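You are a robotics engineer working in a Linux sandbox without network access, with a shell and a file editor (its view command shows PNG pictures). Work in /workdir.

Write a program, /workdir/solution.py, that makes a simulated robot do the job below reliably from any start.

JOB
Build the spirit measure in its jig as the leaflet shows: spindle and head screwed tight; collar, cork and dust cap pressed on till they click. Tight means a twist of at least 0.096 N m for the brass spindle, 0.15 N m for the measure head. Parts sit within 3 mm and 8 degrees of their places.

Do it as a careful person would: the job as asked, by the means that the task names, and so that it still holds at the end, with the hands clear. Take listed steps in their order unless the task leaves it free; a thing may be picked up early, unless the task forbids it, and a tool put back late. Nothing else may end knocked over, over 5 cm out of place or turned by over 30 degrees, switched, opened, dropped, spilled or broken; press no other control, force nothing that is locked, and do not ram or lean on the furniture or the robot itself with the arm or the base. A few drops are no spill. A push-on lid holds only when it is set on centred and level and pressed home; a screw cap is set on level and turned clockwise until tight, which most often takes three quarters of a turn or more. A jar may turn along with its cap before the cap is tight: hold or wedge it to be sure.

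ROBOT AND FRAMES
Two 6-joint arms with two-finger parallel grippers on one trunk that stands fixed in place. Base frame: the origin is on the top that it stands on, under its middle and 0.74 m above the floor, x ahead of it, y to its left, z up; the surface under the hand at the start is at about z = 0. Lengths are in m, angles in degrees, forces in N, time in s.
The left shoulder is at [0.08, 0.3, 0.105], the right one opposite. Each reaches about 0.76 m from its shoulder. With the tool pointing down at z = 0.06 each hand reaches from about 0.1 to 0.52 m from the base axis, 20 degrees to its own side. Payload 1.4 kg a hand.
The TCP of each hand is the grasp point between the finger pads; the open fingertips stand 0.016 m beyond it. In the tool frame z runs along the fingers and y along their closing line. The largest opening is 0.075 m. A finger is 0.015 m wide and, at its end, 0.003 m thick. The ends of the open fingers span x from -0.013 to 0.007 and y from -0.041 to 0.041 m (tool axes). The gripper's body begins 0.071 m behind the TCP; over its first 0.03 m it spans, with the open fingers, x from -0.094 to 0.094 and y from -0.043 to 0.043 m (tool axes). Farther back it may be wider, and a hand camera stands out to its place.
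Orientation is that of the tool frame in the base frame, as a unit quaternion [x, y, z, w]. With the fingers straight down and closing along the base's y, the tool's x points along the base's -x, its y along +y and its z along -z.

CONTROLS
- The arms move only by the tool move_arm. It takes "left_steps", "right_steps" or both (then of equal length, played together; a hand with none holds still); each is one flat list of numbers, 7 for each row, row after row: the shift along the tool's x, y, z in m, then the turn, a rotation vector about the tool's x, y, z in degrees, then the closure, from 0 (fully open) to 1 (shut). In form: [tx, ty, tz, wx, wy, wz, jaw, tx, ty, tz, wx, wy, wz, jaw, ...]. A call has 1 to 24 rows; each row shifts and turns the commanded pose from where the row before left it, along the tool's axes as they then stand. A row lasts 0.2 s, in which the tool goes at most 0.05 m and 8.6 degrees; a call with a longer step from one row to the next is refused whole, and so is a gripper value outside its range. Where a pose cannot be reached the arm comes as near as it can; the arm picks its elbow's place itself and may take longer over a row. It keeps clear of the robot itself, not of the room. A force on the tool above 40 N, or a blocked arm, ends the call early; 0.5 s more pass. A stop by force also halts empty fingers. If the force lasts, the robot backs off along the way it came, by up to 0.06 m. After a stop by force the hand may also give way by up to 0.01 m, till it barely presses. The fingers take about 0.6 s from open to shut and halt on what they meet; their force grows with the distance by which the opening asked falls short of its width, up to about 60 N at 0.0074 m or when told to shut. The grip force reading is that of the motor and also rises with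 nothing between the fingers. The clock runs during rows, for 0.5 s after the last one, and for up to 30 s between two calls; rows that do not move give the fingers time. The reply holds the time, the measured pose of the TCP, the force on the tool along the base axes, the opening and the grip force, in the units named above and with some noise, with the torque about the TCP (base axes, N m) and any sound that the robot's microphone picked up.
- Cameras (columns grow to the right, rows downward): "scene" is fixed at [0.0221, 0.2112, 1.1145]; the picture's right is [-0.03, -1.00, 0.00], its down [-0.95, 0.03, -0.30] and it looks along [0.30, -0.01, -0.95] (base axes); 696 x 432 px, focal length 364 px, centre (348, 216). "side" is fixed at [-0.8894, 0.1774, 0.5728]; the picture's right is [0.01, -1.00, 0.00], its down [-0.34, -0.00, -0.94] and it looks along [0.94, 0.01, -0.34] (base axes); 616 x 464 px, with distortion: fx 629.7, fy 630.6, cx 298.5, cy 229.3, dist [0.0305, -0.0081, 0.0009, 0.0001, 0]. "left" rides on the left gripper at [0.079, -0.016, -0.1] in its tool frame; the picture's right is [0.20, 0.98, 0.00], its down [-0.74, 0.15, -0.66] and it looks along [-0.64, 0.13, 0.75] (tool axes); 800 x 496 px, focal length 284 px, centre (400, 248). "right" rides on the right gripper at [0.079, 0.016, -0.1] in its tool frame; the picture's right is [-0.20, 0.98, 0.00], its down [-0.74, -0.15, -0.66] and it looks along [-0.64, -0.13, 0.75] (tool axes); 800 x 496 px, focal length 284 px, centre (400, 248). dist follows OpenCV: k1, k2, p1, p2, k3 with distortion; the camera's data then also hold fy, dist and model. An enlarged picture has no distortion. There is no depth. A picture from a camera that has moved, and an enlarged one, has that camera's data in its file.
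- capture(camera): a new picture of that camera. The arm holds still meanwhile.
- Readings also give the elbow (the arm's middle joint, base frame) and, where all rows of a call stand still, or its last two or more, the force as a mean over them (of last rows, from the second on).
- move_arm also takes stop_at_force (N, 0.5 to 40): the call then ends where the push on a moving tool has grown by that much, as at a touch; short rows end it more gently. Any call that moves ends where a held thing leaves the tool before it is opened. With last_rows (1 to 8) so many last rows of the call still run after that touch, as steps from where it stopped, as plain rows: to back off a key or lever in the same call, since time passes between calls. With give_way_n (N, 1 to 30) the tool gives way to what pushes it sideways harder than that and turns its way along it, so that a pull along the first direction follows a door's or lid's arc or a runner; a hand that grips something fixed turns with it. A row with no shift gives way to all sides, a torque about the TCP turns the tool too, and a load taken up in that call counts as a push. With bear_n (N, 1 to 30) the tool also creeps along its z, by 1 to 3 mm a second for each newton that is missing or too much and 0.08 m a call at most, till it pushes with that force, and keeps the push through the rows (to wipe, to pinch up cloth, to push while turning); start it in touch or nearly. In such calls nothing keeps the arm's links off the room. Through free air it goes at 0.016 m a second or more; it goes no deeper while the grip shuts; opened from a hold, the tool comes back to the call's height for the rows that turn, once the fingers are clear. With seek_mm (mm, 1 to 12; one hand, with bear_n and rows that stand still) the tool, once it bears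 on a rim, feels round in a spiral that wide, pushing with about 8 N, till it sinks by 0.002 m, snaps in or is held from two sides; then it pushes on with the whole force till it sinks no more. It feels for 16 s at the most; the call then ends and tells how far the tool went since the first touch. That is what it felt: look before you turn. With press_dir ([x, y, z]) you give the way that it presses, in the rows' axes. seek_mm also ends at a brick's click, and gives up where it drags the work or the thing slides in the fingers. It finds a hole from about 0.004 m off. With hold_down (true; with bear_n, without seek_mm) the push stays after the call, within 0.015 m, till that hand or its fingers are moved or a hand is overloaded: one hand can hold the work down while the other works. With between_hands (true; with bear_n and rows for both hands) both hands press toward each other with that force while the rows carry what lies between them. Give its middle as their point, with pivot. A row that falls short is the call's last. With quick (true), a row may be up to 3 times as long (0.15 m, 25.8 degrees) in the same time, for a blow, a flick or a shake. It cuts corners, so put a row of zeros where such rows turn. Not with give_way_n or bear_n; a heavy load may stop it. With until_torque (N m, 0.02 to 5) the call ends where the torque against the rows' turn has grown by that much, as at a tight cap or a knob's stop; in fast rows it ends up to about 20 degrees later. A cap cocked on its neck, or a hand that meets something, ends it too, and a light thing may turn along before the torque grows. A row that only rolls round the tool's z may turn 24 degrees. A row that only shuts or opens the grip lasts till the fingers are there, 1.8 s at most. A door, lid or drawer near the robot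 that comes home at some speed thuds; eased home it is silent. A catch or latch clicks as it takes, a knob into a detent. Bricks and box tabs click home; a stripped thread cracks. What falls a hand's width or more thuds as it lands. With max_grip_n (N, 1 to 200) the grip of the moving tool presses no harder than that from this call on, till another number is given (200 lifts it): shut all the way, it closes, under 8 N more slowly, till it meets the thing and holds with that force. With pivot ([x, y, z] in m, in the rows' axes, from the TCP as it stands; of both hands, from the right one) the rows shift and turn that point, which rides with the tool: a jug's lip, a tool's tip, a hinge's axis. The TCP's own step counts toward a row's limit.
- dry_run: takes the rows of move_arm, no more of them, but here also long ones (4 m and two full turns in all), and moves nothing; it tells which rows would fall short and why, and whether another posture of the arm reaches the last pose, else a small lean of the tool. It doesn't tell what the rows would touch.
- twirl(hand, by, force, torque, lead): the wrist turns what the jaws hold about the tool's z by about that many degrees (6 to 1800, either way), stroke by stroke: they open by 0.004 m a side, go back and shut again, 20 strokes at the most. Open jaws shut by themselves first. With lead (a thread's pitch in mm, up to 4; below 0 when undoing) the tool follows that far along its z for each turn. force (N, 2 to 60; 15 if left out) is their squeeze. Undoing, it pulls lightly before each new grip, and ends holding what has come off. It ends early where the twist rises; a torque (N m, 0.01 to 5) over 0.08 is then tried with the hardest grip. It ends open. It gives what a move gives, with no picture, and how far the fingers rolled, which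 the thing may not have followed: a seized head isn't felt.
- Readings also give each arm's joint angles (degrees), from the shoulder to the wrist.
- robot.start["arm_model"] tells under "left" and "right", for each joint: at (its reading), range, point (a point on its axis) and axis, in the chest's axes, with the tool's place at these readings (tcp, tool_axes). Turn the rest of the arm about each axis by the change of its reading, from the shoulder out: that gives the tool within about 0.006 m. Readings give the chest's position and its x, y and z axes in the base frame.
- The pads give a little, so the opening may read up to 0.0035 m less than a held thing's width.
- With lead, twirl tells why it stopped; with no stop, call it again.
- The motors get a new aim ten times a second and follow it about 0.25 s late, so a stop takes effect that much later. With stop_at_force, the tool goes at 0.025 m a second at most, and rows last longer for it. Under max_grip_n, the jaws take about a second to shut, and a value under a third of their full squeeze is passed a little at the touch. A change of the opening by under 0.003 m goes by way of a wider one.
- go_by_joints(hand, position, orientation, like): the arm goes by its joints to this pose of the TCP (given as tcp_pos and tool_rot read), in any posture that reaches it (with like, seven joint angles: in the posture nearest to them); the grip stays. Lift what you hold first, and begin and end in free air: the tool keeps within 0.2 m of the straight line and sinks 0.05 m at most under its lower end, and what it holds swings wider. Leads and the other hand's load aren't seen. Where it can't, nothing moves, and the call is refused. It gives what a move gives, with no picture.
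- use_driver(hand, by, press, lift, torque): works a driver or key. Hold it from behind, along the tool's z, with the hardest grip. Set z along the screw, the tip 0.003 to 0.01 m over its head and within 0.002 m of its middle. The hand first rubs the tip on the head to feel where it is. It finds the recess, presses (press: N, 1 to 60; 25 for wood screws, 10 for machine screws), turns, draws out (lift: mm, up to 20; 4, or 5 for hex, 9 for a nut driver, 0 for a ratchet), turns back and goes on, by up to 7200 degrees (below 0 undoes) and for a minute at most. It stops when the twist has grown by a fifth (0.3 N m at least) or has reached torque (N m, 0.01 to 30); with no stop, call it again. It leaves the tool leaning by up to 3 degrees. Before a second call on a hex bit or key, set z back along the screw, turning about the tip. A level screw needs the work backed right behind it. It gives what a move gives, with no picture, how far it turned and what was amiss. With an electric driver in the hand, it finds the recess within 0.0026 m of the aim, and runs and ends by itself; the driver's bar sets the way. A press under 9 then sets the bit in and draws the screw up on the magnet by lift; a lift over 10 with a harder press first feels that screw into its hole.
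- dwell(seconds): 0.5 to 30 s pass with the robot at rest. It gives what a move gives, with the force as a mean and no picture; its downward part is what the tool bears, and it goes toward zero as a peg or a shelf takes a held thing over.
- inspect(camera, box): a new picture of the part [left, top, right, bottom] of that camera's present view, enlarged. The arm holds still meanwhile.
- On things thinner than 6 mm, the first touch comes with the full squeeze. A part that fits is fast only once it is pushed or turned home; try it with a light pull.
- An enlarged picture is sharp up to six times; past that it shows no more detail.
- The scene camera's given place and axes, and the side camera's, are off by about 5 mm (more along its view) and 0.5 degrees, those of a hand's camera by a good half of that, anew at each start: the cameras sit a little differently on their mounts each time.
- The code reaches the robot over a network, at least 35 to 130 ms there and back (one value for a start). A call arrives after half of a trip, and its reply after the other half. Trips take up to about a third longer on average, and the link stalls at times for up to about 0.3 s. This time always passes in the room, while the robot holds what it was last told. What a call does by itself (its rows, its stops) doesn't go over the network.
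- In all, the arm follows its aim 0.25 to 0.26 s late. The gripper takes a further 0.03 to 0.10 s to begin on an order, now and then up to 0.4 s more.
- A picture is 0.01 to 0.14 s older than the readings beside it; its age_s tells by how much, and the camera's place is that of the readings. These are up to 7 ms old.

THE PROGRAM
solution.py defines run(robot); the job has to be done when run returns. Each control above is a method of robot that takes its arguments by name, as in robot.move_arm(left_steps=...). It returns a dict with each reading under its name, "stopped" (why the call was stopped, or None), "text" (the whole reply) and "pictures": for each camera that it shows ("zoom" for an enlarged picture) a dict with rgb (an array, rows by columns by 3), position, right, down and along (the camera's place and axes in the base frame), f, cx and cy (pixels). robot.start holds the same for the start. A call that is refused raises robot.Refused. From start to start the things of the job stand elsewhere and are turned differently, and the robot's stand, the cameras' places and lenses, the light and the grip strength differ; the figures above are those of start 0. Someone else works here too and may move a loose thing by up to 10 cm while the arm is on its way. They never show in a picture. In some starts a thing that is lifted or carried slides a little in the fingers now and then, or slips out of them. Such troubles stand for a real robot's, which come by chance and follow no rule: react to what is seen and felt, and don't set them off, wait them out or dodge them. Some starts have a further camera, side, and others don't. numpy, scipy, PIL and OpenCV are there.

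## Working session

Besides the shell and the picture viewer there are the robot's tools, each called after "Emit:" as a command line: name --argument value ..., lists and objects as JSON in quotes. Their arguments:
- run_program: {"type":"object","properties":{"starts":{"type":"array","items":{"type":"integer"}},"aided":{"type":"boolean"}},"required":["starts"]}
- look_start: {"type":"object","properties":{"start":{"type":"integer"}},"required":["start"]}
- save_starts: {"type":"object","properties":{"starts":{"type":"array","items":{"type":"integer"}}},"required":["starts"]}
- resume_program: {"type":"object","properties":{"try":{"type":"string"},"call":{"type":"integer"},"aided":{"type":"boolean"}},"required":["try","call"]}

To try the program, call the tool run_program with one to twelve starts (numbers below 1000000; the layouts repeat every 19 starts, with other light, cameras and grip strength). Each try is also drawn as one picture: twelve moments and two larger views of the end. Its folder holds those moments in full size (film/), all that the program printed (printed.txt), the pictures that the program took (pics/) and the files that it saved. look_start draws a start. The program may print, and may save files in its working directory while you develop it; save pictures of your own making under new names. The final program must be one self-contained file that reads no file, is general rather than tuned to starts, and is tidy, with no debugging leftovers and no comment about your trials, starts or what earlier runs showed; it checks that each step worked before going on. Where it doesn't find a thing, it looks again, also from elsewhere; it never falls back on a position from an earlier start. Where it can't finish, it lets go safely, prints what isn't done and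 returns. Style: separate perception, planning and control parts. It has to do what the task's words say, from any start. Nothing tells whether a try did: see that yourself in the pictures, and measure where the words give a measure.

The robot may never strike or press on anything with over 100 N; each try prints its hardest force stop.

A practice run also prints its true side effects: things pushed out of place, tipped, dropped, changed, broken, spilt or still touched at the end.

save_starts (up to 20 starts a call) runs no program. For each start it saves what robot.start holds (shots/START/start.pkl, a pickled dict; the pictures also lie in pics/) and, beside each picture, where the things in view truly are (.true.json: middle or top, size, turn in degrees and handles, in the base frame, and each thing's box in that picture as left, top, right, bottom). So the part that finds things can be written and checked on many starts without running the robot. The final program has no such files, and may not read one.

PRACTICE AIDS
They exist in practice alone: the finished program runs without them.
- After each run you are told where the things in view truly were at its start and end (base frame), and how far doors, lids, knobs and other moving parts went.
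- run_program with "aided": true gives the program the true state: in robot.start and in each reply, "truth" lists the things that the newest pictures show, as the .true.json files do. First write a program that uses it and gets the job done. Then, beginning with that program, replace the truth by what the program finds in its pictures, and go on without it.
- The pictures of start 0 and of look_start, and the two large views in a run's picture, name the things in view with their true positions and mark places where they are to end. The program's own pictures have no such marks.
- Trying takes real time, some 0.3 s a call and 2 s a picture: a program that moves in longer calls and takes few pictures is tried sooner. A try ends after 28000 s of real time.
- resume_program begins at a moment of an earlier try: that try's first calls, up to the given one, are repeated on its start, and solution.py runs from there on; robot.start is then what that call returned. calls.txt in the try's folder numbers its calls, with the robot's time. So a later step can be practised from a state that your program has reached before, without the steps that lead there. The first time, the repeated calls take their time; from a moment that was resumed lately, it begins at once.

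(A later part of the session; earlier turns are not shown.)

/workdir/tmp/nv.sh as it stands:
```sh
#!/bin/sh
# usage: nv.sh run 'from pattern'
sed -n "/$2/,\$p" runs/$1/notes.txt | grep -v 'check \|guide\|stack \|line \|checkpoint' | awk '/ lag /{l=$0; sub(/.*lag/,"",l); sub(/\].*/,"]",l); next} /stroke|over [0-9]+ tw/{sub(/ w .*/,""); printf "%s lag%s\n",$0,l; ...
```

```bash
cd /workdir && tmp/nv.sh 025_start93 '===== chrome' | cut -c1-170 | head -60
```

```text
  231 ===== chrome housing
  231 grasp left 46.00 23.76 relay
[49]   238 seen:  
[50]   238 locate chrome housing 0.56 [-2.85 -2.08  0.75] z 0.79
[51]   238 locate chrome housing 0.65 [-0.03 -0.03  0.02] z 0.81
  238 reach [ 23.65   1.16 -66.01]
[52]   243 locate chrome housing 0.74 [-0.18 -1.09  0.16] z 0.98
  243 reach [-2.15 -2.27 -2.64]
  245 reach [ 1.58 -0.47  0.8 ]
  248 shut chrome housing 46.10 16.10
[53]   250 held chrome housing 0.75 [ 8.67  0.21 19.8 ] [ 0.29  0.21 -0.33] [-40.81  -0.86]
  263 lower 5.01 0.53
  264 lower 0.53 0.26
  268 grasp left 10.00 20.95 
[54]   272 seen: housing 0.30/2, cap 0.20/316!! 
[55]   272 locate chrome housing 0.65 [ 0.2   0.39 -0.41] z -0.03
[56]   272 locate chrome housing 0.69 [ 0.06  0.09 -0.13] z -0.16
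  272 reach [  1.17  -0.22 -63.86]
[57]   278 locate chrome housing 0.61 [-1.16 -0.21  0.27] z 0.10
  278 reach [-0.47 -0.09  0.27]
  281 shut chrome housing 46.10 16.00
[58]   283 held chrome housing 0.64 [ 2.94  0.1  21.26] [ 0.16  0.1  -0.2 ] [-9.93 -0.53]
  287   call 189 move_arm stopped in row 13 (left hand): the held thing left the tool; the commanded pose  []
  288 FAILURE chrome housing the left hand lost its part
  288    true chrome housing [0.0, 0.021] yaw 27.00 tilt 180 [0.358, 0.234]
[59]   289 seen: spindle 0.72/1, red 0.56/2, green 0.51/3, cork 0.69/3, cap 0.72/3 
[60]   297 seen: housing 0.30/-4, spindle 0.66/5, red 0.68/3, tube 0.72/0, green 0.59/3, head 0.61/0, collar 0.84/0, cork 0.73/0, cap 0.83/3 
  297 grasp left 10.00 -42.00 
[61]   308 seen: spindle 0.65/4, red 0.47/4, green 0.41/4, head 0.42/2, cork 0.37/14, cap 0.83/4 
[62]   308 locate chrome housing 0.10 [-0.47 -0.39  0.29] z 0.27
  308 FAILURE chrome housing the chrome housing is not where it was seen
  308    true chrome housing [0.0, 0.021] yaw 27.00 tilt 180 [0.358, 0.234]
[63]   312 seen: spindle 0.65/1, red 0.45/4, green 0.43/4, head 0.39/3, cap 0.44/4 
[64]   319 seen: housing 0.30/-4, spindle 0.66/4, red 0.69/0, tube 0.72/0, green 0.59/0, head 0.60/0, collar 0.84/0, cork 0.72/0, cap 0.83/0 
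[66]   330 seat chrome housing 0.14 [ 0.04  0.36 45.68] [-0.2   0.89]
[68]   330 seat chrome housing 0.14 [-0.    0.42 46.63] [0.14 0.9 ]
[69]   338 seen:  
[70]   344 seen: spindle 0.54/2, red 0.34/3 
[71]   348 seen: red 0.63/2, green 0.56/4, cork 0.67/3, cap 0.64/2 
[72]   354 seen: head 0.52/5, cap 0.68/3 
[73]   368 seen: cork 0.43/14 
[74]   372 seen: head 0.62/7, cap 0.79/9 
[75]   377 seen: head 0.60/4, cork 0.59/11 
[76]   383 seen: housing 0.29/-3, collar 0.58/2, cork 0.16/4, cap 0.68/7 
[77]   383 seen: housing 0.29/-3, collar 0.57/0, cork 0.17/4, cap 0.69/0 
[78]   394 seen: housing 0.31/-4, spindle 0.66/2, red 0.69/4, tube 0.72/0, green 0.59/0, head 0.60/2, collar 0.84/2, cork 0.73/4, cap 0.83/2 
[80]   406 seat chrome housing 0.09 [-0.03  0.   51.62] [-0.22 -0.06]
[82]   406 seat chrome housing 0.14 [ 0.05  0.28 45.57] [0.13 0.48]
[83]   414 seen:  
[84]   419 seen: spindle 0.48/2, red 0.37/2, cap 0.15/318!! 
[85]   424 seen: red 0.57/3, green 0.56/5, cork 0.66/4, cap 0.71/4 
[86]   429 seen: head 0.49/5, cap 0.70/2 
[87]   443 seen: cork 0.52/9 
[88]   447 seen: head 0.61/7, cap 0.80/8 
[89]   452 seen: head 0.56/3, cork 0.58/5 
[90]   458 seen: housing 0.30/-2, collar 0.60/1, cap 0.67/5 
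[91]   458 seen: housing 0.31/-2, collar 0.59/0, cap 0.66/0 
[92]   469 seen: housing 0.30/-4, spindle 0.66/2, red 0.68/5, tube 0.72/0, green 0.59/0, head 0.60/2, collar 0.84/1, cork 0.74/4, cap 0.83/2 
[94]   480 seat chrome housing 0.10 [ 0.02  0.04 51.5 ] [-0.15  0.08]
[96]   480 seat chrome housing 0.10 [-0.07 -0.05 56.62] [-0.21 -0.17]
```

```bash
cd /workdir; wc -l sol/*.py; cat sol/a_base.py sol/b_shapes.py
```

```text
   101 sol/a_base.py
   127 sol/b_shapes.py
   270 sol/c_things.py
   204 sol/d_edges.py
   170 sol/e_find.py
   110 sol/f_jig.py
    61 sol/f_parts.py
    85 sol/g_calib.py
   313 sol/h_plan.py
   232 sol/i_carry.py
   302 sol/j_arm.py
   192 sol/l_survey.py
   103 sol/m_eyes.py
    69 sol/n_hands.py
   332 sol/o_fitter.py
   161 sol/p_builder.py
  2832 total
"""Builds the spirit measure in its jig.

The file has four parts: what is known of the things and the robot, perception, planning and
control. Lengths are in metres and angles in radians unless a name or a comment says otherwise.
"""
import re
from contextlib import suppress
from dataclasses import dataclass

import cv2
import numpy as np
from scipy.linalg import block_diag
from scipy.optimize import least_squares, linear_sum_assignment
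from scipy.spatial.transform import Rotation

MM = 1e-3
DEG = np.pi / 180
UP = np.array([0.0, 0.0, 1.0])


class Failure(Exception):
    """A step that did not work."""


class Stopped(Failure):
    """The robot has ended a move early."""


class Dropped(Failure):
    """The held part has left the fingers."""


# ======================================================================================
# Geometry
# ======================================================================================

def rot_x(a):
    c, s = np.cos(a), np.sin(a)
    return np.array([[1, 0, 0], [0, c, -s], [0, s, c]])


def rot_y(a):
    c, s = np.cos(a), np.sin(a)
    return np.array([[c, 0, s], [0, 1, 0], [-s, 0, c]])


def rot_z(a):
    c, s = np.cos(a), np.sin(a)
    return np.array([[c, -s, 0], [s, c, 0], [0, 0, 1]])


def frame(rotation=None, position=(0, 0, 0)):
    pose = np.eye(4)
    if rotation is not None:
        pose[:3, :3] = rotation
    pose[:3, 3] = position
    return pose


def upright(position, yaw=0.0):
    return frame(rot_z(yaw), position)


def inverse(pose):
    back = pose[:3, :3].T
    return frame(back, -back @ pose[:3, 3])


def apply(pose, points):
    return np.asarray(points) @ pose[:3, :3].T + pose[:3, 3]


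def shifted(pose, shift):
    return frame(pose[:3, :3], pose[:3, 3] + shift)


def twist(x):
    """The pose made of a shift x[:3] and a rotation vector x[3:]."""
    return frame(cv2.Rodrigues(np.array(x[3:6], float))[0], x[:3])


def untwist(pose):
    return np.r_[pose[:3, 3], Rotation.from_matrix(pose[:3, :3]).as_rotvec()]


def unit(v):
    return v / np.maximum(np.linalg.norm(v, axis=-1, keepdims=True), 1e-12)


def wrap(angle, period=2 * np.pi):
    return (angle + period / 2) % period - period / 2


def yaw_of(pose):
    return np.arctan2(pose[1, 0], pose[0, 0])


def lean_of(pose):
    """The angle between a pose's z and the vertical."""
    return np.arccos(np.clip(pose[2, 2], -1, 1))


class Shape:
    """A solid of revolution about z with an optional cross bar along x.

    The profile lists (radius, height, material of the face that follows) in mm, from the middle
    of the foot outward, up and back in. The bar is (half length, half width, bottom, top) in mm.
    creases numbers those corners of the profile that show as lines within one material, and
    roughness tells by how many mm the outline in a picture may lie outside or inside the profile's.
    """
    CELL = 0.1 * MM

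    def __init__(self, profile, bar=None, creases=(), roughness=0.1):
        self.corners = np.array([p[:2] for p in profile], float) * MM
        self.materials = [p[2] for p in profile]
        self.creases, self.roughness = creases, roughness * MM
        self.bar = None if bar is None else np.array(bar, float) * MM
        self.radius, self.height = self.corners.max(0)
        self.extent = self.radius if bar is None else self.bar[0]
        if bar is not None:
            x, y, bottom, top = self.bar
            self._bar_body = Prism([(x, y, bottom), (-x, y, bottom), (-x, -y, bottom), (x, -y, bottom)],
                                   UP * (top - bottom))
        along = unit(np.roll(self.corners, -1, 0) - self.corners)
        self.normals = np.stack([along[:, 1], -along[:, 0]], 1)
        cells = np.round(self.corners / self.CELL).astype(np.int32) + [0, 4]
        solid = np.zeros((cells[:, 1].max() + 5, cells[:, 0].max() + 5), np.uint8)
        cv2.fillPoly(solid, [cells], 1)
        self.core = cv2.erode(solid, np.ones((5, 5), np.uint8)) > 0

    def width_above(self, height):
        """The greatest diameter from that height up."""
        rows = self.core[int(height / self.CELL) + 4:]
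        return 2 * (np.flatnonzero(rows.any(0)).max() + 2) * self.CELL

    def skin(self, count=60):
        """Points spread evenly just under the surface, and the material at each."""
        steps = np.roll(self.corners, -1, 0) - self.corners
        areas = np.r_[0, np.cumsum(np.linalg.norm(steps, axis=1) * (2 * self.corners + steps)[:, 0] + 1e-12)]
        share, face = np.modf(np.interp((np.arange(count) + 0.5) / count * areas[-1], areas, np.arange(len(areas))))
        face, phi = face.astype(int), np.arange(count) * 2.4
        r, z = (self.corners[face] + steps[face] * share[:, None] - self.normals[face] * 0.9 * MM).T
        points, materials = np.stack([r * np.cos(phi), r * np.sin(phi), z], 1), np.array(self.materials)[face]
        if self.bar is not None:
            along = np.outer(np.linspace(-0.95, 0.95, count // 2), [self.extent, 0, 0]) + UP * self.bar[2:].mean()
            points, materials = np.vstack([points, along]), np.r_[materials, materials[:1].repeat(len(along))]
        return points, materials

    def contains(self, points):
        rows = np.clip(points[..., 2] / self.CELL + 4.5, 0, self.core.shape[0] - 1).astype(int)
        radii = np.hypot(points[..., 0], points[..., 1]) / self.CELL + 0.5
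        inside = self.core[rows, np.minimum(radii, self.core.shape[1] - 1).astype(int)]
        if self.bar is not None:
            half_length, half_width, bottom, top = self.bar + np.array([-1, -1, 1, -1]) * 0.2 * MM
            inside |= ((abs(points[..., 0]) < half_length) & (abs(points[..., 1]) < half_width)
                       & (points[..., 2] > bottom) & (points[..., 2] < top))
        return inside

    def outline(self, eye, spacing=1.0 * MM):
        """Points of the contours seen from the eye, with their tangents and outward directions."""
        pieces = self._rims(eye, spacing) + self._limbs(eye, spacing)
        if self.bar is not None:
            pieces += self._bar_body.edges(eye, 1.5 * spacing)
        return [np.vstack(column) for column in zip(*pieces)]

    def _rims(self, eye, spacing):
        pieces = []
        for i, (r, z) in enumerate(self.corners):
            before, after = self.normals[i - 1], self.normals[i]
            if r < 1 * MM:
                continue
            phi = np.linspace(0, 2 * np.pi, int(2 * np.pi * r / spacing), endpoint=False)
            out = np.stack([np.cos(phi), np.sin(phi), 0 * phi], 1)
            points = out * r + UP * z
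            facing = [((out * n[0] + UP * n[1]) * unit(eye - points)).sum(1) for n in (before, after)]
            convex = before[0] * after[1] - before[1] * after[0] > 0.01
            keep = convex & (facing[0] * facing[1] < 0)
            if self.materials[i - 1] != self.materials[i] or i in self.creases:
                keep |= (facing[0] > 0.1) & (facing[1] > 0.1)
            mean = before + after
            pieces.append((points[keep], np.cross(UP, out)[keep], (out * mean[0] + UP * mean[1])[keep]))
        return pieces

    def _limbs(self, eye, spacing):
        pieces = []
        for a, b, (nr, nz) in zip(self.corners, np.roll(self.corners, -1, 0), self.normals):
            count = int(np.linalg.norm(b - a) / spacing)
            if nr < 0.8 or count < 2:
                continue
            cosine = (a[0] - nz * (eye[2] - a[1]) / nr) / max(np.hypot(eye[0], eye[1]), 1e-6)
            if abs(cosine) >= 1:
                continue
            for side in (-1, 1):
                phi = np.arctan2(eye[1], eye[0]) + side * np.arccos(cosine)
                out = np.array([np.cos(phi), np.sin(phi), 0])
                pieces.append(segment(out * a[0] + UP * a[1], out * b[0] + UP * b[1], out, count))
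        return pieces


def segment(a, b, outward, count):
    """Evenly spread outline points between a and b."""
    t = (np.arange(count)[:, None] + 0.5) / count
    return a + (b - a) * t, np.tile(unit(b - a), (count, 1)), np.tile(outward, (count, 1))


class Prism:
    """A convex polygon swept along a vector."""

    def __init__(self, polygon, sweep):
        polygon = np.array(polygon, float)
        count, middle = len(polygon), polygon.mean(0) + sweep / 2
        following = np.roll(polygon, -1, 0)
        sides = unit(np.cross(following - polygon, sweep))
        sides *= np.sign(((polygon - middle) * sides).sum(1))[:, None]
        ends = np.tile(unit(sweep), (count, 1))
        self.starts = np.vstack([polygon, polygon + sweep, polygon])
        self.ends = np.vstack([following, following + sweep, polygon + sweep])
        self.normals = np.stack([np.vstack([sides, sides, sides]), np.vstack([-ends, ends, np.roll(sides, 1, 0)])])

    def edges(self, eye, spacing, creases=False):
        """The edges of its silhouette, and with creases also those between two faces in view."""
        facing = (self.normals * unit(eye - self.starts)).sum(2)
        keep = (facing.prod(0) < 0) | (creases & (facing.min(0) > 0.15))
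        pieces = []
        for a, b, outward in zip(self.starts[keep], self.ends[keep], self.normals.sum(0)[keep]):
            pieces.append(segment(a + 0.12 * (b - a), b - 0.12 * (b - a), outward,
                                  max(1, int(np.linalg.norm(b - a) / spacing))))
        return pieces
```

```bash
cd /workdir; cat sol/c_things.py sol/d_edges.py
```

```text
def ring(material, inner, outer, height, bevel, inner_bevel):
    return Shape([(r, z, material) for r, z in (
        (inner + inner_bevel, 0), (outer - bevel, 0), (outer, bevel), (outer, height - bevel),
        (outer - bevel, height), (inner + inner_bevel, height), (inner, height - inner_bevel),
        (inner, inner_bevel))])


def faces(material, *corners):
    return [(r, z, material) for r, z in corners]


SHAPES = {
    'push bar': Shape(faces('black', (0, 0), (11.2, 0), (12, .8), (12, 13.2), (11.2, 14))
                      + faces('steel', (6.5, 14), (6.5, 39.3), (5.8, 40), (2.9, 40), (2.9, 48.2), (2.1, 49), (0, 49)),
                      bar=(46, 5, 0, 8)),
    'return spring': Shape(faces('steel', (8, .2), (8.6, .2), (9.4, 1.2), (9.4, 16.8), (8.6, 17.8), (8, 17.8),
                                 (7.2, 16.8), (7.2, 1.2)), roughness=0.35),
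    'chrome housing': Shape(faces('chrome', (7.1, 0), (23, 0), (24, 1), (24, 6.6), (24, 19.85), (22.85, 21), (21.65, 21),
                                  (20.65, 20), (20.65, 7.9), (8.1, 7.9), (7.1, 6.9)), creases=(3, 4, 6, 7, 8, 9, 10)),
    'brass spindle': Shape(faces('brass', (0, 0), (8.2, 0), (9, .8), (9, 9.2), (8.2, 10), (6, 10), (6, 43.2),
                                 (5.2, 44), (2.9, 44), (2.9, 52.2), (2.1, 53), (0, 53))),
    'red seal': ring('red', 14, 20, 5, .7, 1.2),
    'sight tube': ring('glass', 17.6, 20, 34, .7, .2),
    'green seal': ring('green', 6.7, 20, 5, .8, 1.1),
    'measure head': Shape(faces('black', (0, 0), (21.2, 0), (22, .8), (22, 11.2), (21.2, 12), (9, 12), (9, 23.4),
                                (8.2, 24.2), (6.5, 24.2), (6.5, 51.6), (5.9, 52.2))
                          + faces('steel', (5, 52.2), (5, 61.4), (4.4, 62), (0, 62))),
    'copper collar': ring('copper', 9.65, 19, 12, 1, .9),
    'tapered cork': Shape(faces('cork', (7.1, 0), (11.4, 0), (12, .6), (10, 27.4), (9.4, 28), (7.1, 28))),
    'dust cap': Shape(faces('yellow', (0, 0), (7.4, 0), (8, .6), (8, 13.2), (7.2, 14), (0, 14))),
}
SEALS = ('red seal', 'green seal')
REST_HALF, REST_HEIGHT = np.array([77, 32]) * MM, 12 * MM


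@dataclass(frozen=True)
class Step:
    """How one part goes into the jig. Heights are those of its foot over the table, in mm."""
    action: str
    guide: str            # the part whose axis it follows
    entry: float          # where it first meets a close fit
    depth: float          # how far below that it has surely gone in
    seat: float
    grip: float           # the fingertips' height over its foot
    tilts: tuple          # of the tool, in degrees, best first
    turns: float = 0.0    # from the start of its thread to its seat
    twist: float = 0.0    # that makes it tight, in N m
    squeeze: float = 0.0  # for screwing it in or pressing it on, in N


STEPS = {
    'push bar': Step('set', 'jig', 31.3, 5, 20, 18, (10, 0, 20, 28, 35)),
    'return spring': Step('set', 'push bar', 60, 5, 34, 4, (10, 0, 20, 28, 35)),
    'chrome housing': Step('set', 'push bar', 60, 4.5, 52, 5, (10, 0, 20, 28, 35)),
    'brass spindle': Step('screw', 'push bar', 69, 1.5, 60, 22, (12, 5, 20, 27), 6, 0.096, 60),
    'red seal': Step('let in', 'chrome housing', 73, 0, 60, 1.0, (10, 20, 0, 28, 35)),
    'sight tube': Step('set', 'chrome housing', 73, 4.5, 64.6, 14, (10, 0, 20, 28, 35)),
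    'green seal': Step('set', 'brass spindle', 104, 2.8, 98.6, 1.0, (10, 20, 0, 28, 35)),
    'measure head': Step('screw', 'brass spindle', 113, 2.8, 104.7, 3.5, (12, 18, 6, 24, 30, 36), 3, 0.15, 40),
    'copper collar': Step('press', 'measure head', 128.7, 5, 117.5, 3.5, (12, 18, 24, 30, 36), squeeze=38),
    'tapered cork': Step('press', 'measure head', 156.7, 5, 129.5, 5, (12, 18, 24, 30, 36), squeeze=38),
    'dust cap': Step('press', 'measure head', 166.7, 4.5, 157.5, 4, (12, 18, 24, 30, 36), squeeze=38),
}
PITCH = 1 * MM


class Jig:
    """The jig: a rounded plate with four bolts, and a block with four lugs and the pin on it."""
    roughness = 0.05 * MM
    HALF = np.array([65, 40]) * MM
    THICKNESS = 6 * MM
    ROUNDING = 1.9 * MM
    BOLT = np.array([55.1, 30.05, 9.1]) * MM
    BOLT_RADIUS = 5.1 * MM
    BLOCK = np.array([42, 15, 20.25]) * MM
    LUG_X = np.array([27.15, 36.85]) * MM
    LUG_Y = np.array([5.6, 7.3, 11.85]) * MM
    LUG_Z = np.array([27.5, 30]) * MM
    PIN = np.array([4, 2.8, 30.1, 31.25]) * MM
    TOP = 31 * MM

    def __init__(self, near_edges=False):
        """The plate's near edges merge with its shadow, so they are left out unless asked for."""
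        self.near_edges, level = near_edges, self.BLOCK[2]
        corners = [np.array([x, y, 1]) for x in (-1, 1) for y in (-1, 1)]
        hexagon = np.array([rot_z(k * np.pi / 3)[:, 0] for k in range(6)]) * self.BOLT_RADIUS
        self.bolts = [Prism(hexagon + self.BOLT * c, UP * (self.THICKNESS - self.BOLT[2])) for c in corners]
        (inner, bevel, outer), (shoulder, top) = self.LUG_Y, self.LUG_Z
        section = np.array([(self.LUG_X[0], y, z) for y, z in (
            (inner, level), (outer, level), (outer, top), (bevel, top), (inner, shoulder))])
        self.lugs = [Prism(section * c, c * [np.ptp(self.LUG_X), 0, 0]) for c in corners]
        radius, tip, shoulder, top = self.PIN / MM
        self.pin = Shape(faces('steel', (0, level / MM), (radius, level / MM), (radius, shoulder), (tip, top), (0, top)))

    def contains(self, points):
        x, y, z = np.moveaxis(points, -1, 0)
        x, y, margin = abs(x), abs(y), 0.3 * MM
        block = (x < self.BLOCK[0]) & (y < self.BLOCK[1]) & (z < self.BLOCK[2] - margin)
        lug = ((x > self.LUG_X[0] + margin) & (x < self.LUG_X[1] - margin) & (y < self.LUG_Y[2] - margin)
               & (z < self.LUG_Z[1] - margin) & (y - margin > np.interp(z, self.LUG_Z, self.LUG_Y[:2])))
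        return block | lug | self.pin.contains(points)

    def outline(self, eye, spacing=1.0 * MM):
        pieces = [self.pin.outline(eye, 0.6 * spacing)]
        for k in range(4):
            out = rot_z(k * np.pi / 2)[:, 0]
            along, distance, half = np.cross(UP, out), self.HALF[k % 2], self.HALF[1 - k % 2] - 3 * MM
            near = eye @ out > distance
            core = out * (distance - self.ROUNDING) + UP * (self.ROUNDING if near else self.THICKNESS - self.ROUNDING)
            normal = unit(np.cross(along, eye - core))
            normal *= np.sign(normal @ out)
            middle = core + normal * self.ROUNDING
            if self.near_edges or not near:
                pieces.append(segment(middle - along * half, middle + along * half, normal, int(half / spacing)))
        for bolt in self.bolts:
            pieces += bolt.edges(eye, 1.5 * spacing)
        for lug in self.lugs:
            pieces += lug.edges(eye, 2.0 * spacing, creases=True)
        return [np.vstack(column) for column in zip(*pieces)]


class Fingers:
    """The two finger blades in the tool frame, for a given opening."""
    EDGE = 6.5 * MM
    TIP = 14.5 * MM
    BACK = np.array([0, 27.1, 45, 58, 67, 72, 82]) * MM
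    WIDTH = np.array([13.6, 36.5, 52, 75, 108, 108, 108]) * MM
    THICKNESS = np.array([3.03, 7.75, 15.2, 20.6, 24.3, 26.4, 30]) * MM

    def __init__(self, opening):
        self.half = opening / 2

    def contains(self, points, margin=0.8 * MM):
        back, across, out = self.TIP - points[..., 2], self.EDGE - points[..., 0], abs(points[..., 1]) - self.half
        return ((back > -margin) & (across > -margin) & (out > -margin)
                & (across < np.interp(back, self.BACK, self.WIDTH) + 3 * margin)
                & (out < np.interp(back, self.BACK, self.THICKNESS) + margin))


class FingerEdges(Fingers):
    """Those edges of the blades that the hand's own camera sees against the room."""
    roughness = 0.01 * MM

    def contains(self, points, margin=0.0):
        return np.zeros(points.shape[:-1], bool)

    def outline(self, eye, spacing=1.0 * MM):
        pieces = []
        for side in (-1, 1):
            def point(across, out, back):
                return np.array([self.EDGE - across, side * (self.half + out), self.TIP - back])
            outward = np.array([0, side, 0.0])
            ridge = [point(0, self.THICKNESS[k], self.BACK[k]) for k in range(3)]
            heel = point(self.WIDTH[0], 0, 0)
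            pieces += [segment(ridge[0], ridge[1], outward, 20), segment(ridge[1], ridge[2], outward, 14),
                       segment(heel, point(43 * MM, 1.3 * MM, 35 * MM), -outward, 20),
                       segment(point(3 * MM, 0, 0), point(11 * MM, 0, 0), -outward, 8),
                       segment(point(0, 0.8 * MM, 0), point(0, 2.2 * MM, 0), UP, 4)]
        return [np.vstack(column) for column in zip(*pieces)]


class Group:
    """Several (shape, pose) bodies taken as one rigid body."""
    roughness = 0.05 * MM
    bar = None

    def __init__(self, bodies):
        self.bodies = list(bodies)

    def contains(self, points):
        return np.any([shape.contains(apply(inverse(pose), points)) for shape, pose in self.bodies], 0)

    def outline(self, eye, spacing=1.0 * MM):
        pieces = []
        for shape, pose in self.bodies:
            points, tangents, outward = shape.outline(apply(inverse(pose), eye), spacing)
            pieces.append((apply(pose, points), tangents @ pose[:3, :3].T, outward @ pose[:3, :3].T))
        return [np.vstack(column) for column in zip(*pieces)]


# ======================================================================================
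# The arms' kinematics. Joints: yaw, shoulder, elbow, wrist pitch, wrist yaw, roll.
# ======================================================================================

SIDES = {'left': 1.0, 'right': -1.0}
LINKS = np.array([[0.02, 0, 0], [0, 0, 0.264], [-0.06, 0, 0.245], [0, 0, 0.0736], [0, 0, 0], [0.044, 0, 0.1667]])
TURNS = (rot_z, rot_y, rot_y, rot_y, rot_x, rot_z)
AXES = (2, 1, 1, 1, 0, 2)
LOWEST = np.array([-143, -83, 22, -84, -84, -113]) * DEG
HIGHEST = np.array([143, 113, 170, 84, 84, 113]) * DEG
MASSES = np.array([0, 1.24, 0.85, 0.46, 0.35, 0.9])
MASS_CENTRES = np.array([[0, 0, 0], [0, 0, 0.13], [-0.055, 0, 0.12], [-0.02, 0, 0.06], [0, 0, 0], [0.01, 0, 0.08]])
STIFFNESS = np.array([80, 80, 80, 10, 10, 10.0])
FULL_OPENING = 75 * MM
FINGERTIP = 16 * MM


def arm_base(hand):
    return np.array([0.06, 0.3 * SIDES[hand], 0.105])


def tool_pose(position, heading, tilt):
    """A pose whose fingers close level and lean from straight down toward the heading."""
    return frame(rot_z(heading) @ rot_y(np.pi - tilt), position)


def heading_and_tilt(pose):
    heading = np.arctan2(-pose[0, 1], pose[1, 1])
    return heading, np.arctan2(pose[:3, 2] @ rot_z(heading)[:, 0], -pose[2, 2])


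class Chain:
    """An arm at given joint angles: its joints' places and axes, and the tool's pose."""

    def __init__(self, hand, joints, shift=0.0):
        rotation, point = np.eye(3), arm_base(hand) + shift
        self.points, self.axes, self.centres = np.zeros((3, 6, 3))
        for k in range(6):
            rotation = rotation @ TURNS[k](joints[k])
            self.points[k], self.axes[k] = point, rotation[:, AXES[k]]
            self.centres[k] = point + rotation @ MASS_CENTRES[k]
            point = point + rotation @ LINKS[k]
        self.tool = frame(rotation, point)

    def jacobian(self, point=None):
        point = self.tool[:3, 3] if point is None else point
        return np.hstack([np.cross(self.axes, point - self.points), self.axes]).T

    def gravity_torques(self):
        mass = np.cumsum(MASSES[::-1])[::-1, None]
        moment = np.cumsum((MASSES[:, None] * self.centres)[::-1], 0)[::-1]
        return (np.cross(moment - mass * self.points, -9.81 * UP) * self.axes).sum(1)


def joints_for(hand, pose):
    """The joint angles that put the tool at the pose, or None if it is too far or too near."""
    wrist = pose[:3, 3] - pose[:3, :3] @ LINKS[5] - arm_base(hand)
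    yaw = np.arctan2(wrist[1], wrist[0])
    turn = rot_z(-yaw) @ pose[:3, :3]
    pitch = np.arctan2(turn[0, 2], turn[2, 2]) % (2 * np.pi)
    x = np.hypot(wrist[0], wrist[1]) - LINKS[0, 0] - LINKS[3, 2] * np.sin(pitch)
    z = wrist[2] - LINKS[3, 2] * np.cos(pitch)
    upper, fore = LINKS[1, 2], np.linalg.norm(LINKS[2])
    cosine = (x * x + z * z - upper ** 2 - fore ** 2) / (2 * upper * fore)
    if abs(cosine) > 1:
        return None
    bend = np.arccos(cosine)
    shoulder = np.arctan2(x, z) - np.arctan2(fore * np.sin(bend), upper + fore * cosine)
    elbow = bend + np.arctan2(-LINKS[2, 0], LINKS[2, 2])
    return np.array([yaw, shoulder, elbow, pitch - shoulder - elbow, -np.arcsin(turn[1, 2]),
                     np.arctan2(turn[1, 0], turn[1, 1])])


def read_pose(hand, reading):
    return frame(Rotation.from_quat(reading[hand + '_tool_rot']).as_matrix(), reading[hand + '_tcp_pos'])


def joints_near(hand, joints, pose, doubt):
    """Joint angles that are known within a doubt, sharpened by the tool's pose."""
    chain, weights = Chain(hand, joints), np.repeat([1 / (0.1 * MM), 1 / 6e-4], 3)
    miss = np.r_[pose[:3, 3] - chain.tool[:3, 3], untwist(pose @ inverse(chain.tool))[3:]]
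    system = np.vstack([chain.jacobian() * weights[:, None], np.eye(6) / doubt])
    return joints + np.linalg.lstsq(system, np.r_[miss * weights, np.zeros(6)], rcond=None)[0]


def read_joints(hand, reading):
    q, side = np.radians(reading[hand + '_joint angles']), SIDES[hand]
    joints = np.array([-side * q[0], q[1], q[3], q[4], -side * (q[5] - np.pi / 2), -side * q[6]])
    return joints_near(hand, joints, read_pose(hand, reading), 0.03 * DEG)

# ======================================================================================
# Perception
# ======================================================================================

def camera_pose(picture):
    u, _, v = np.linalg.svd(np.stack([picture['right'], picture['down'], picture['along']], 1))
    return frame(u @ v, picture['position'])


class View:
    """A picture together with the best known pose of its camera."""

    def __init__(self, picture, pose=None):
        self.rgb = np.asarray(picture['rgb'])
        self.focal = picture['f']
        self.centre = np.array([picture['cx'], picture['cy']], float)
        self.size = np.array(self.rgb.shape[1::-1])
        self.pose = camera_pose(picture) if pose is None else pose
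        self._tensors, self._gate = {}, 1.0

    def showing(self, image):
        """The same view with another picture in it."""
        return View(dict(rgb=image, f=self.focal, cx=self.centre[0], cy=self.centre[1]), self.pose)

    def around(self, point, radius):
        """The part of the view that shows a ball round the point."""
        middle, half = self.pixels(point), radius * self.focal / max(self.depths(point), radius)
        low = np.clip(middle - half, 0, self.size - 16).astype(int)
        high = np.maximum(middle + half, low + 16).astype(int)
        cx, cy = self.centre - low
        return View(dict(rgb=self.rgb[low[1]:high[1], low[0]:high[0]], f=self.focal, cx=cx, cy=cy), self.pose)

    def soft(self, blur):
        """The picture's three colour planes, blurred."""
        return [cv2.GaussianBlur(plane.astype(np.float32), (0, 0), blur) for plane in np.moveaxis(self.rgb, 2, 0)]

    def gated(self, mask):
        """The same view with only those edges that lie in the mask."""
        view = self.showing(self.rgb)
        view._gate = mask.astype(np.float32)[..., None]
        return view

    @property
    def eye(self):
        return self.pose[:3, 3]

    def depths(self, points):
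        return (points - self.eye) @ self.pose[:3, 2]

    def pixels(self, points):
        local = (points - self.eye) @ self.pose[:3, :3]
        return local[..., :2] / np.maximum(local[..., 2:], 1e-6) * self.focal + self.centre

    def rays(self, pixels):
        flat = (pixels - self.centre) / self.focal
        return np.concatenate([flat, np.ones_like(flat[..., :1])], -1) @ self.pose[:3, :3].T

    def on_level(self, pixels, height):
        """Where the rays through the pixels meet the level plane at that height."""
        rays = self.rays(pixels)
        return self.eye + rays * (height - self.eye[2]) / np.minimum(rays[..., 2:], -1e-3)

    def shows(self, pixels, margin=2):
        return ((pixels > margin) & (pixels < self.size - margin)).all(-1)

    def edge_strength(self, pixels, normals, blur):
        """The colour step across lines with the given normals; pixels is (line, sample, 2)."""
        blur = round(max(blur, 0.8), 1)
        if blur not in self._tensors:
            slopes = (gradients(plane, 0.3 * blur) for plane in self.soft(blur))
            self._tensors[blur] = sum(np.dstack([x * x - y * y, 2 * x * y]) for x, y in slopes) * self._gate
        tensor = sample(self._tensors[blur], pixels)
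        nx, ny = normals[:, :1], normals[:, 1:]
        return np.sqrt(np.maximum(tensor[..., 0] * (nx * nx - ny * ny) + tensor[..., 1] * 2 * nx * ny, 0))


def gradients(plane, scale):
    return [cv2.Sobel(plane, cv2.CV_32F, *direction, scale=scale) for direction in ((1, 0), (0, 1))]


def sample(image, pixels):
    """The image's values at an array of (row, column, 2) pixel positions; zero outside it."""
    at = np.clip(pixels - 0.5, -9, 9999).astype(np.float32)
    return cv2.remap(image, at[..., 0], at[..., 1], cv2.INTER_LINEAR)


def unhidden(points, eye, bodies):
    """Which points can be seen from the eye past the bodies, given as (shape, pose) pairs."""
    steps = np.cumsum(np.linspace(0.3 * MM, 1.6 * MM, 120))
    marched = points[:, None] + unit(eye - points)[:, None] * steps[:, None]
    seen = np.ones(len(points), bool)
    for shape, pose in bodies:
        seen[seen] = ~shape.contains(apply(inverse(pose), marched[seen])).any(1)
    return seen


class Outline:
    """The visible contours of a body in a view, and how they move with the body's pose."""

    def __init__(self, view, shape, pose, others):
        points, tangents, outward = shape.outline(apply(inverse(pose), view.eye))
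        world = apply(pose, points)
        keep = view.shows(view.pixels(world)) & (view.depths(world) > 0.02)
        keep[keep] = unhidden(world[keep], view.eye, [(shape, pose), *others])
        self.view, self.share = view, keep.mean()
        self.points, self.tangents, self.outward = points[keep], tangents[keep], outward[keep]

    def at(self, pose):
        """Pixels, outward normals and the pixels' change along these with a twist of the body."""
        view = self.view
        world = apply(pose, self.points)
        pixels = view.pixels(world)
        along = unit(view.pixels(apply(pose, self.points + 0.1 * MM * self.tangents)) - pixels)
        normals = along[:, ::-1] * [-1, 1]
        outward = view.pixels(apply(pose, self.points + 0.1 * MM * self.outward)) - pixels
        normals *= np.where((outward * normals).sum(1) < 0, -1, 1)[:, None]
        slope = np.c_[normals * view.focal, -(normals * (pixels - view.centre)).sum(1)]
        slope = slope / view.depths(world)[:, None] @ view.pose[:3, :3].T @ pose[:3, :3]
        return pixels, normals, np.hstack([slope, np.cross(self.points, slope)])


class Fit:
    """A body's pose, its covariance as a twist, and the share of the outline that lies on edges."""

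    def __init__(self, pose, covariance, support, points):
        self.pose, self.covariance, self.support, self.points = pose, covariance, support, points

    @property
    def position(self):
        return self.pose[:3, 3]


def clarity(strength):
    """Edge strength brought to 0..1, so that strong edges do not outvote faint ones."""
    return strength ** 2 / (strength ** 2 + 14.0 ** 2)


def best_shift(view, pixels, normals, reach, step):
    """The shift in the picture, within reach, that lays the outline on the most edges."""
    line = np.arange(-int(reach / step), int(reach / step) + 1) * step
    shifts = np.stack(np.meshgrid(line, line), -1).reshape(-1, 2)
    strength = view.edge_strength(pixels[:, None] + shifts, normals, 0.7 * step)
    score = np.sqrt(clarity(strength) * np.minimum(strength / 60, 1)).mean(0)
    return shifts[np.argmax(score * (1 - 0.15 * (shifts ** 2).sum(1) / reach ** 2))]


def nearest_edges(view, pixels, normals, reach):
    """For each outline point the offset along its normal to the likeliest edge, and its weight."""
    offsets = np.arange(-np.ceil(reach) - 1, np.ceil(reach) + 1.1, 0.5)
    strength = view.edge_strength(pixels[:, None] + normals[:, None] * offsets[:, None], normals,
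                                  1.0 if reach < 6 else 1.5)
    before, at, after = strength[:, :-4], strength[:, 2:-2], strength[:, 4:]
    peak = (at >= strength[:, 1:-3]) & (at > strength[:, 3:-1]) & (at > 4)
    k = np.argmax(peak * np.sqrt(at) * np.exp(-(offsets[2:-2] / reach) ** 2), 1)
    i = np.arange(len(k))
    before, at, after = before[i, k], at[i, k], after[i, k]
    finer = np.clip(0.5 * (before - after) / np.minimum(before - 2 * at + after, -1e-6), -0.5, 0.5)
    return offsets[2:-2][k] + finer, peak[i, k] * clarity(at)


def covariance_of(spread):
    """A spread is a covariance or a list of standard deviations."""
    return spread if np.ndim(spread) == 2 else np.diag(np.square(spread))


def fit_outline(view, shape, guess, spread, others=(), search=0.0, reach=1.6 * MM, start=None):
    """Moves a body from its guessed pose till its outline lies on the picture's edges.

    spread holds the guess's six standard deviations along and about the body's axes, or their
    covariance. search is how far across the line of sight the whole body is sought from the pose
    where the fit starts, and reach how far each point then looks for its edge.
    """
    spread = covariance_of(spread)
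    prior = np.linalg.inv(block_diag(spread, shape.roughness ** 2))
    pose, swelling = guess if start is None else start, 0.0
    scale = view.focal / max(view.depths(pose[:3, 3]), 0.02)
    information, support, outline = prior, 0.0, None
    reaches = ([search] if search else []) + list(np.geomspace(reach, 0.3 * MM, 5 + int(reach / MM / 2)))
    for stage, reach in enumerate(reaches):
        if stage < 2 or reach > 0.8 * MM:
            outline = Outline(view, shape, pose, others)
        if len(outline.points) < 12:
            return Fit(guess, spread, 0.0, 0)
        pixels, normals, slopes = outline.at(pose)
        pixels, slopes = pixels + normals * swelling * scale, np.c_[slopes, np.full(len(pixels), scale)]
        if search and stage == 0:
            shift = best_shift(view, pixels, normals, reach * scale, max(1.0, reach * scale / 22, 0.4 * MM * scale))
            offsets, weights, reach = normals @ shift, np.ones(len(pixels)), 6 * MM * scale
        else:
            reach = max(reach * scale, 2.0)
            offsets, weights = nearest_edges(view, pixels, normals, reach)
        off_guess, step = np.r_[untwist(inverse(guess) @ pose), swelling], np.zeros(7)
        noise = max(0.3, reach / 5, shape.roughness * scale) ** 2 * max(1.0, len(pixels) / 25)
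        if search and stage == 0:
            noise = 1.0
        for tolerance in (reach, reach / 2, reach / 3):
            robust = weights / (1 + ((offsets - slopes @ step) / tolerance) ** 2) ** 2 / noise
            information = slopes.T @ (slopes * robust[:, None]) + prior
            step = np.linalg.solve(information, slopes.T @ (robust * offsets) - prior @ off_guess)
        pose, swelling = pose @ twist(step[:6]), swelling + step[6]
        near = max(1.0, max(0.25 * MM, 1.3 * shape.roughness) * scale)
        support = np.mean(weights * (abs(offsets - slopes @ step) < near))
    return Fit(pose, np.linalg.inv(information)[:6, :6], support, len(outline.points))
```

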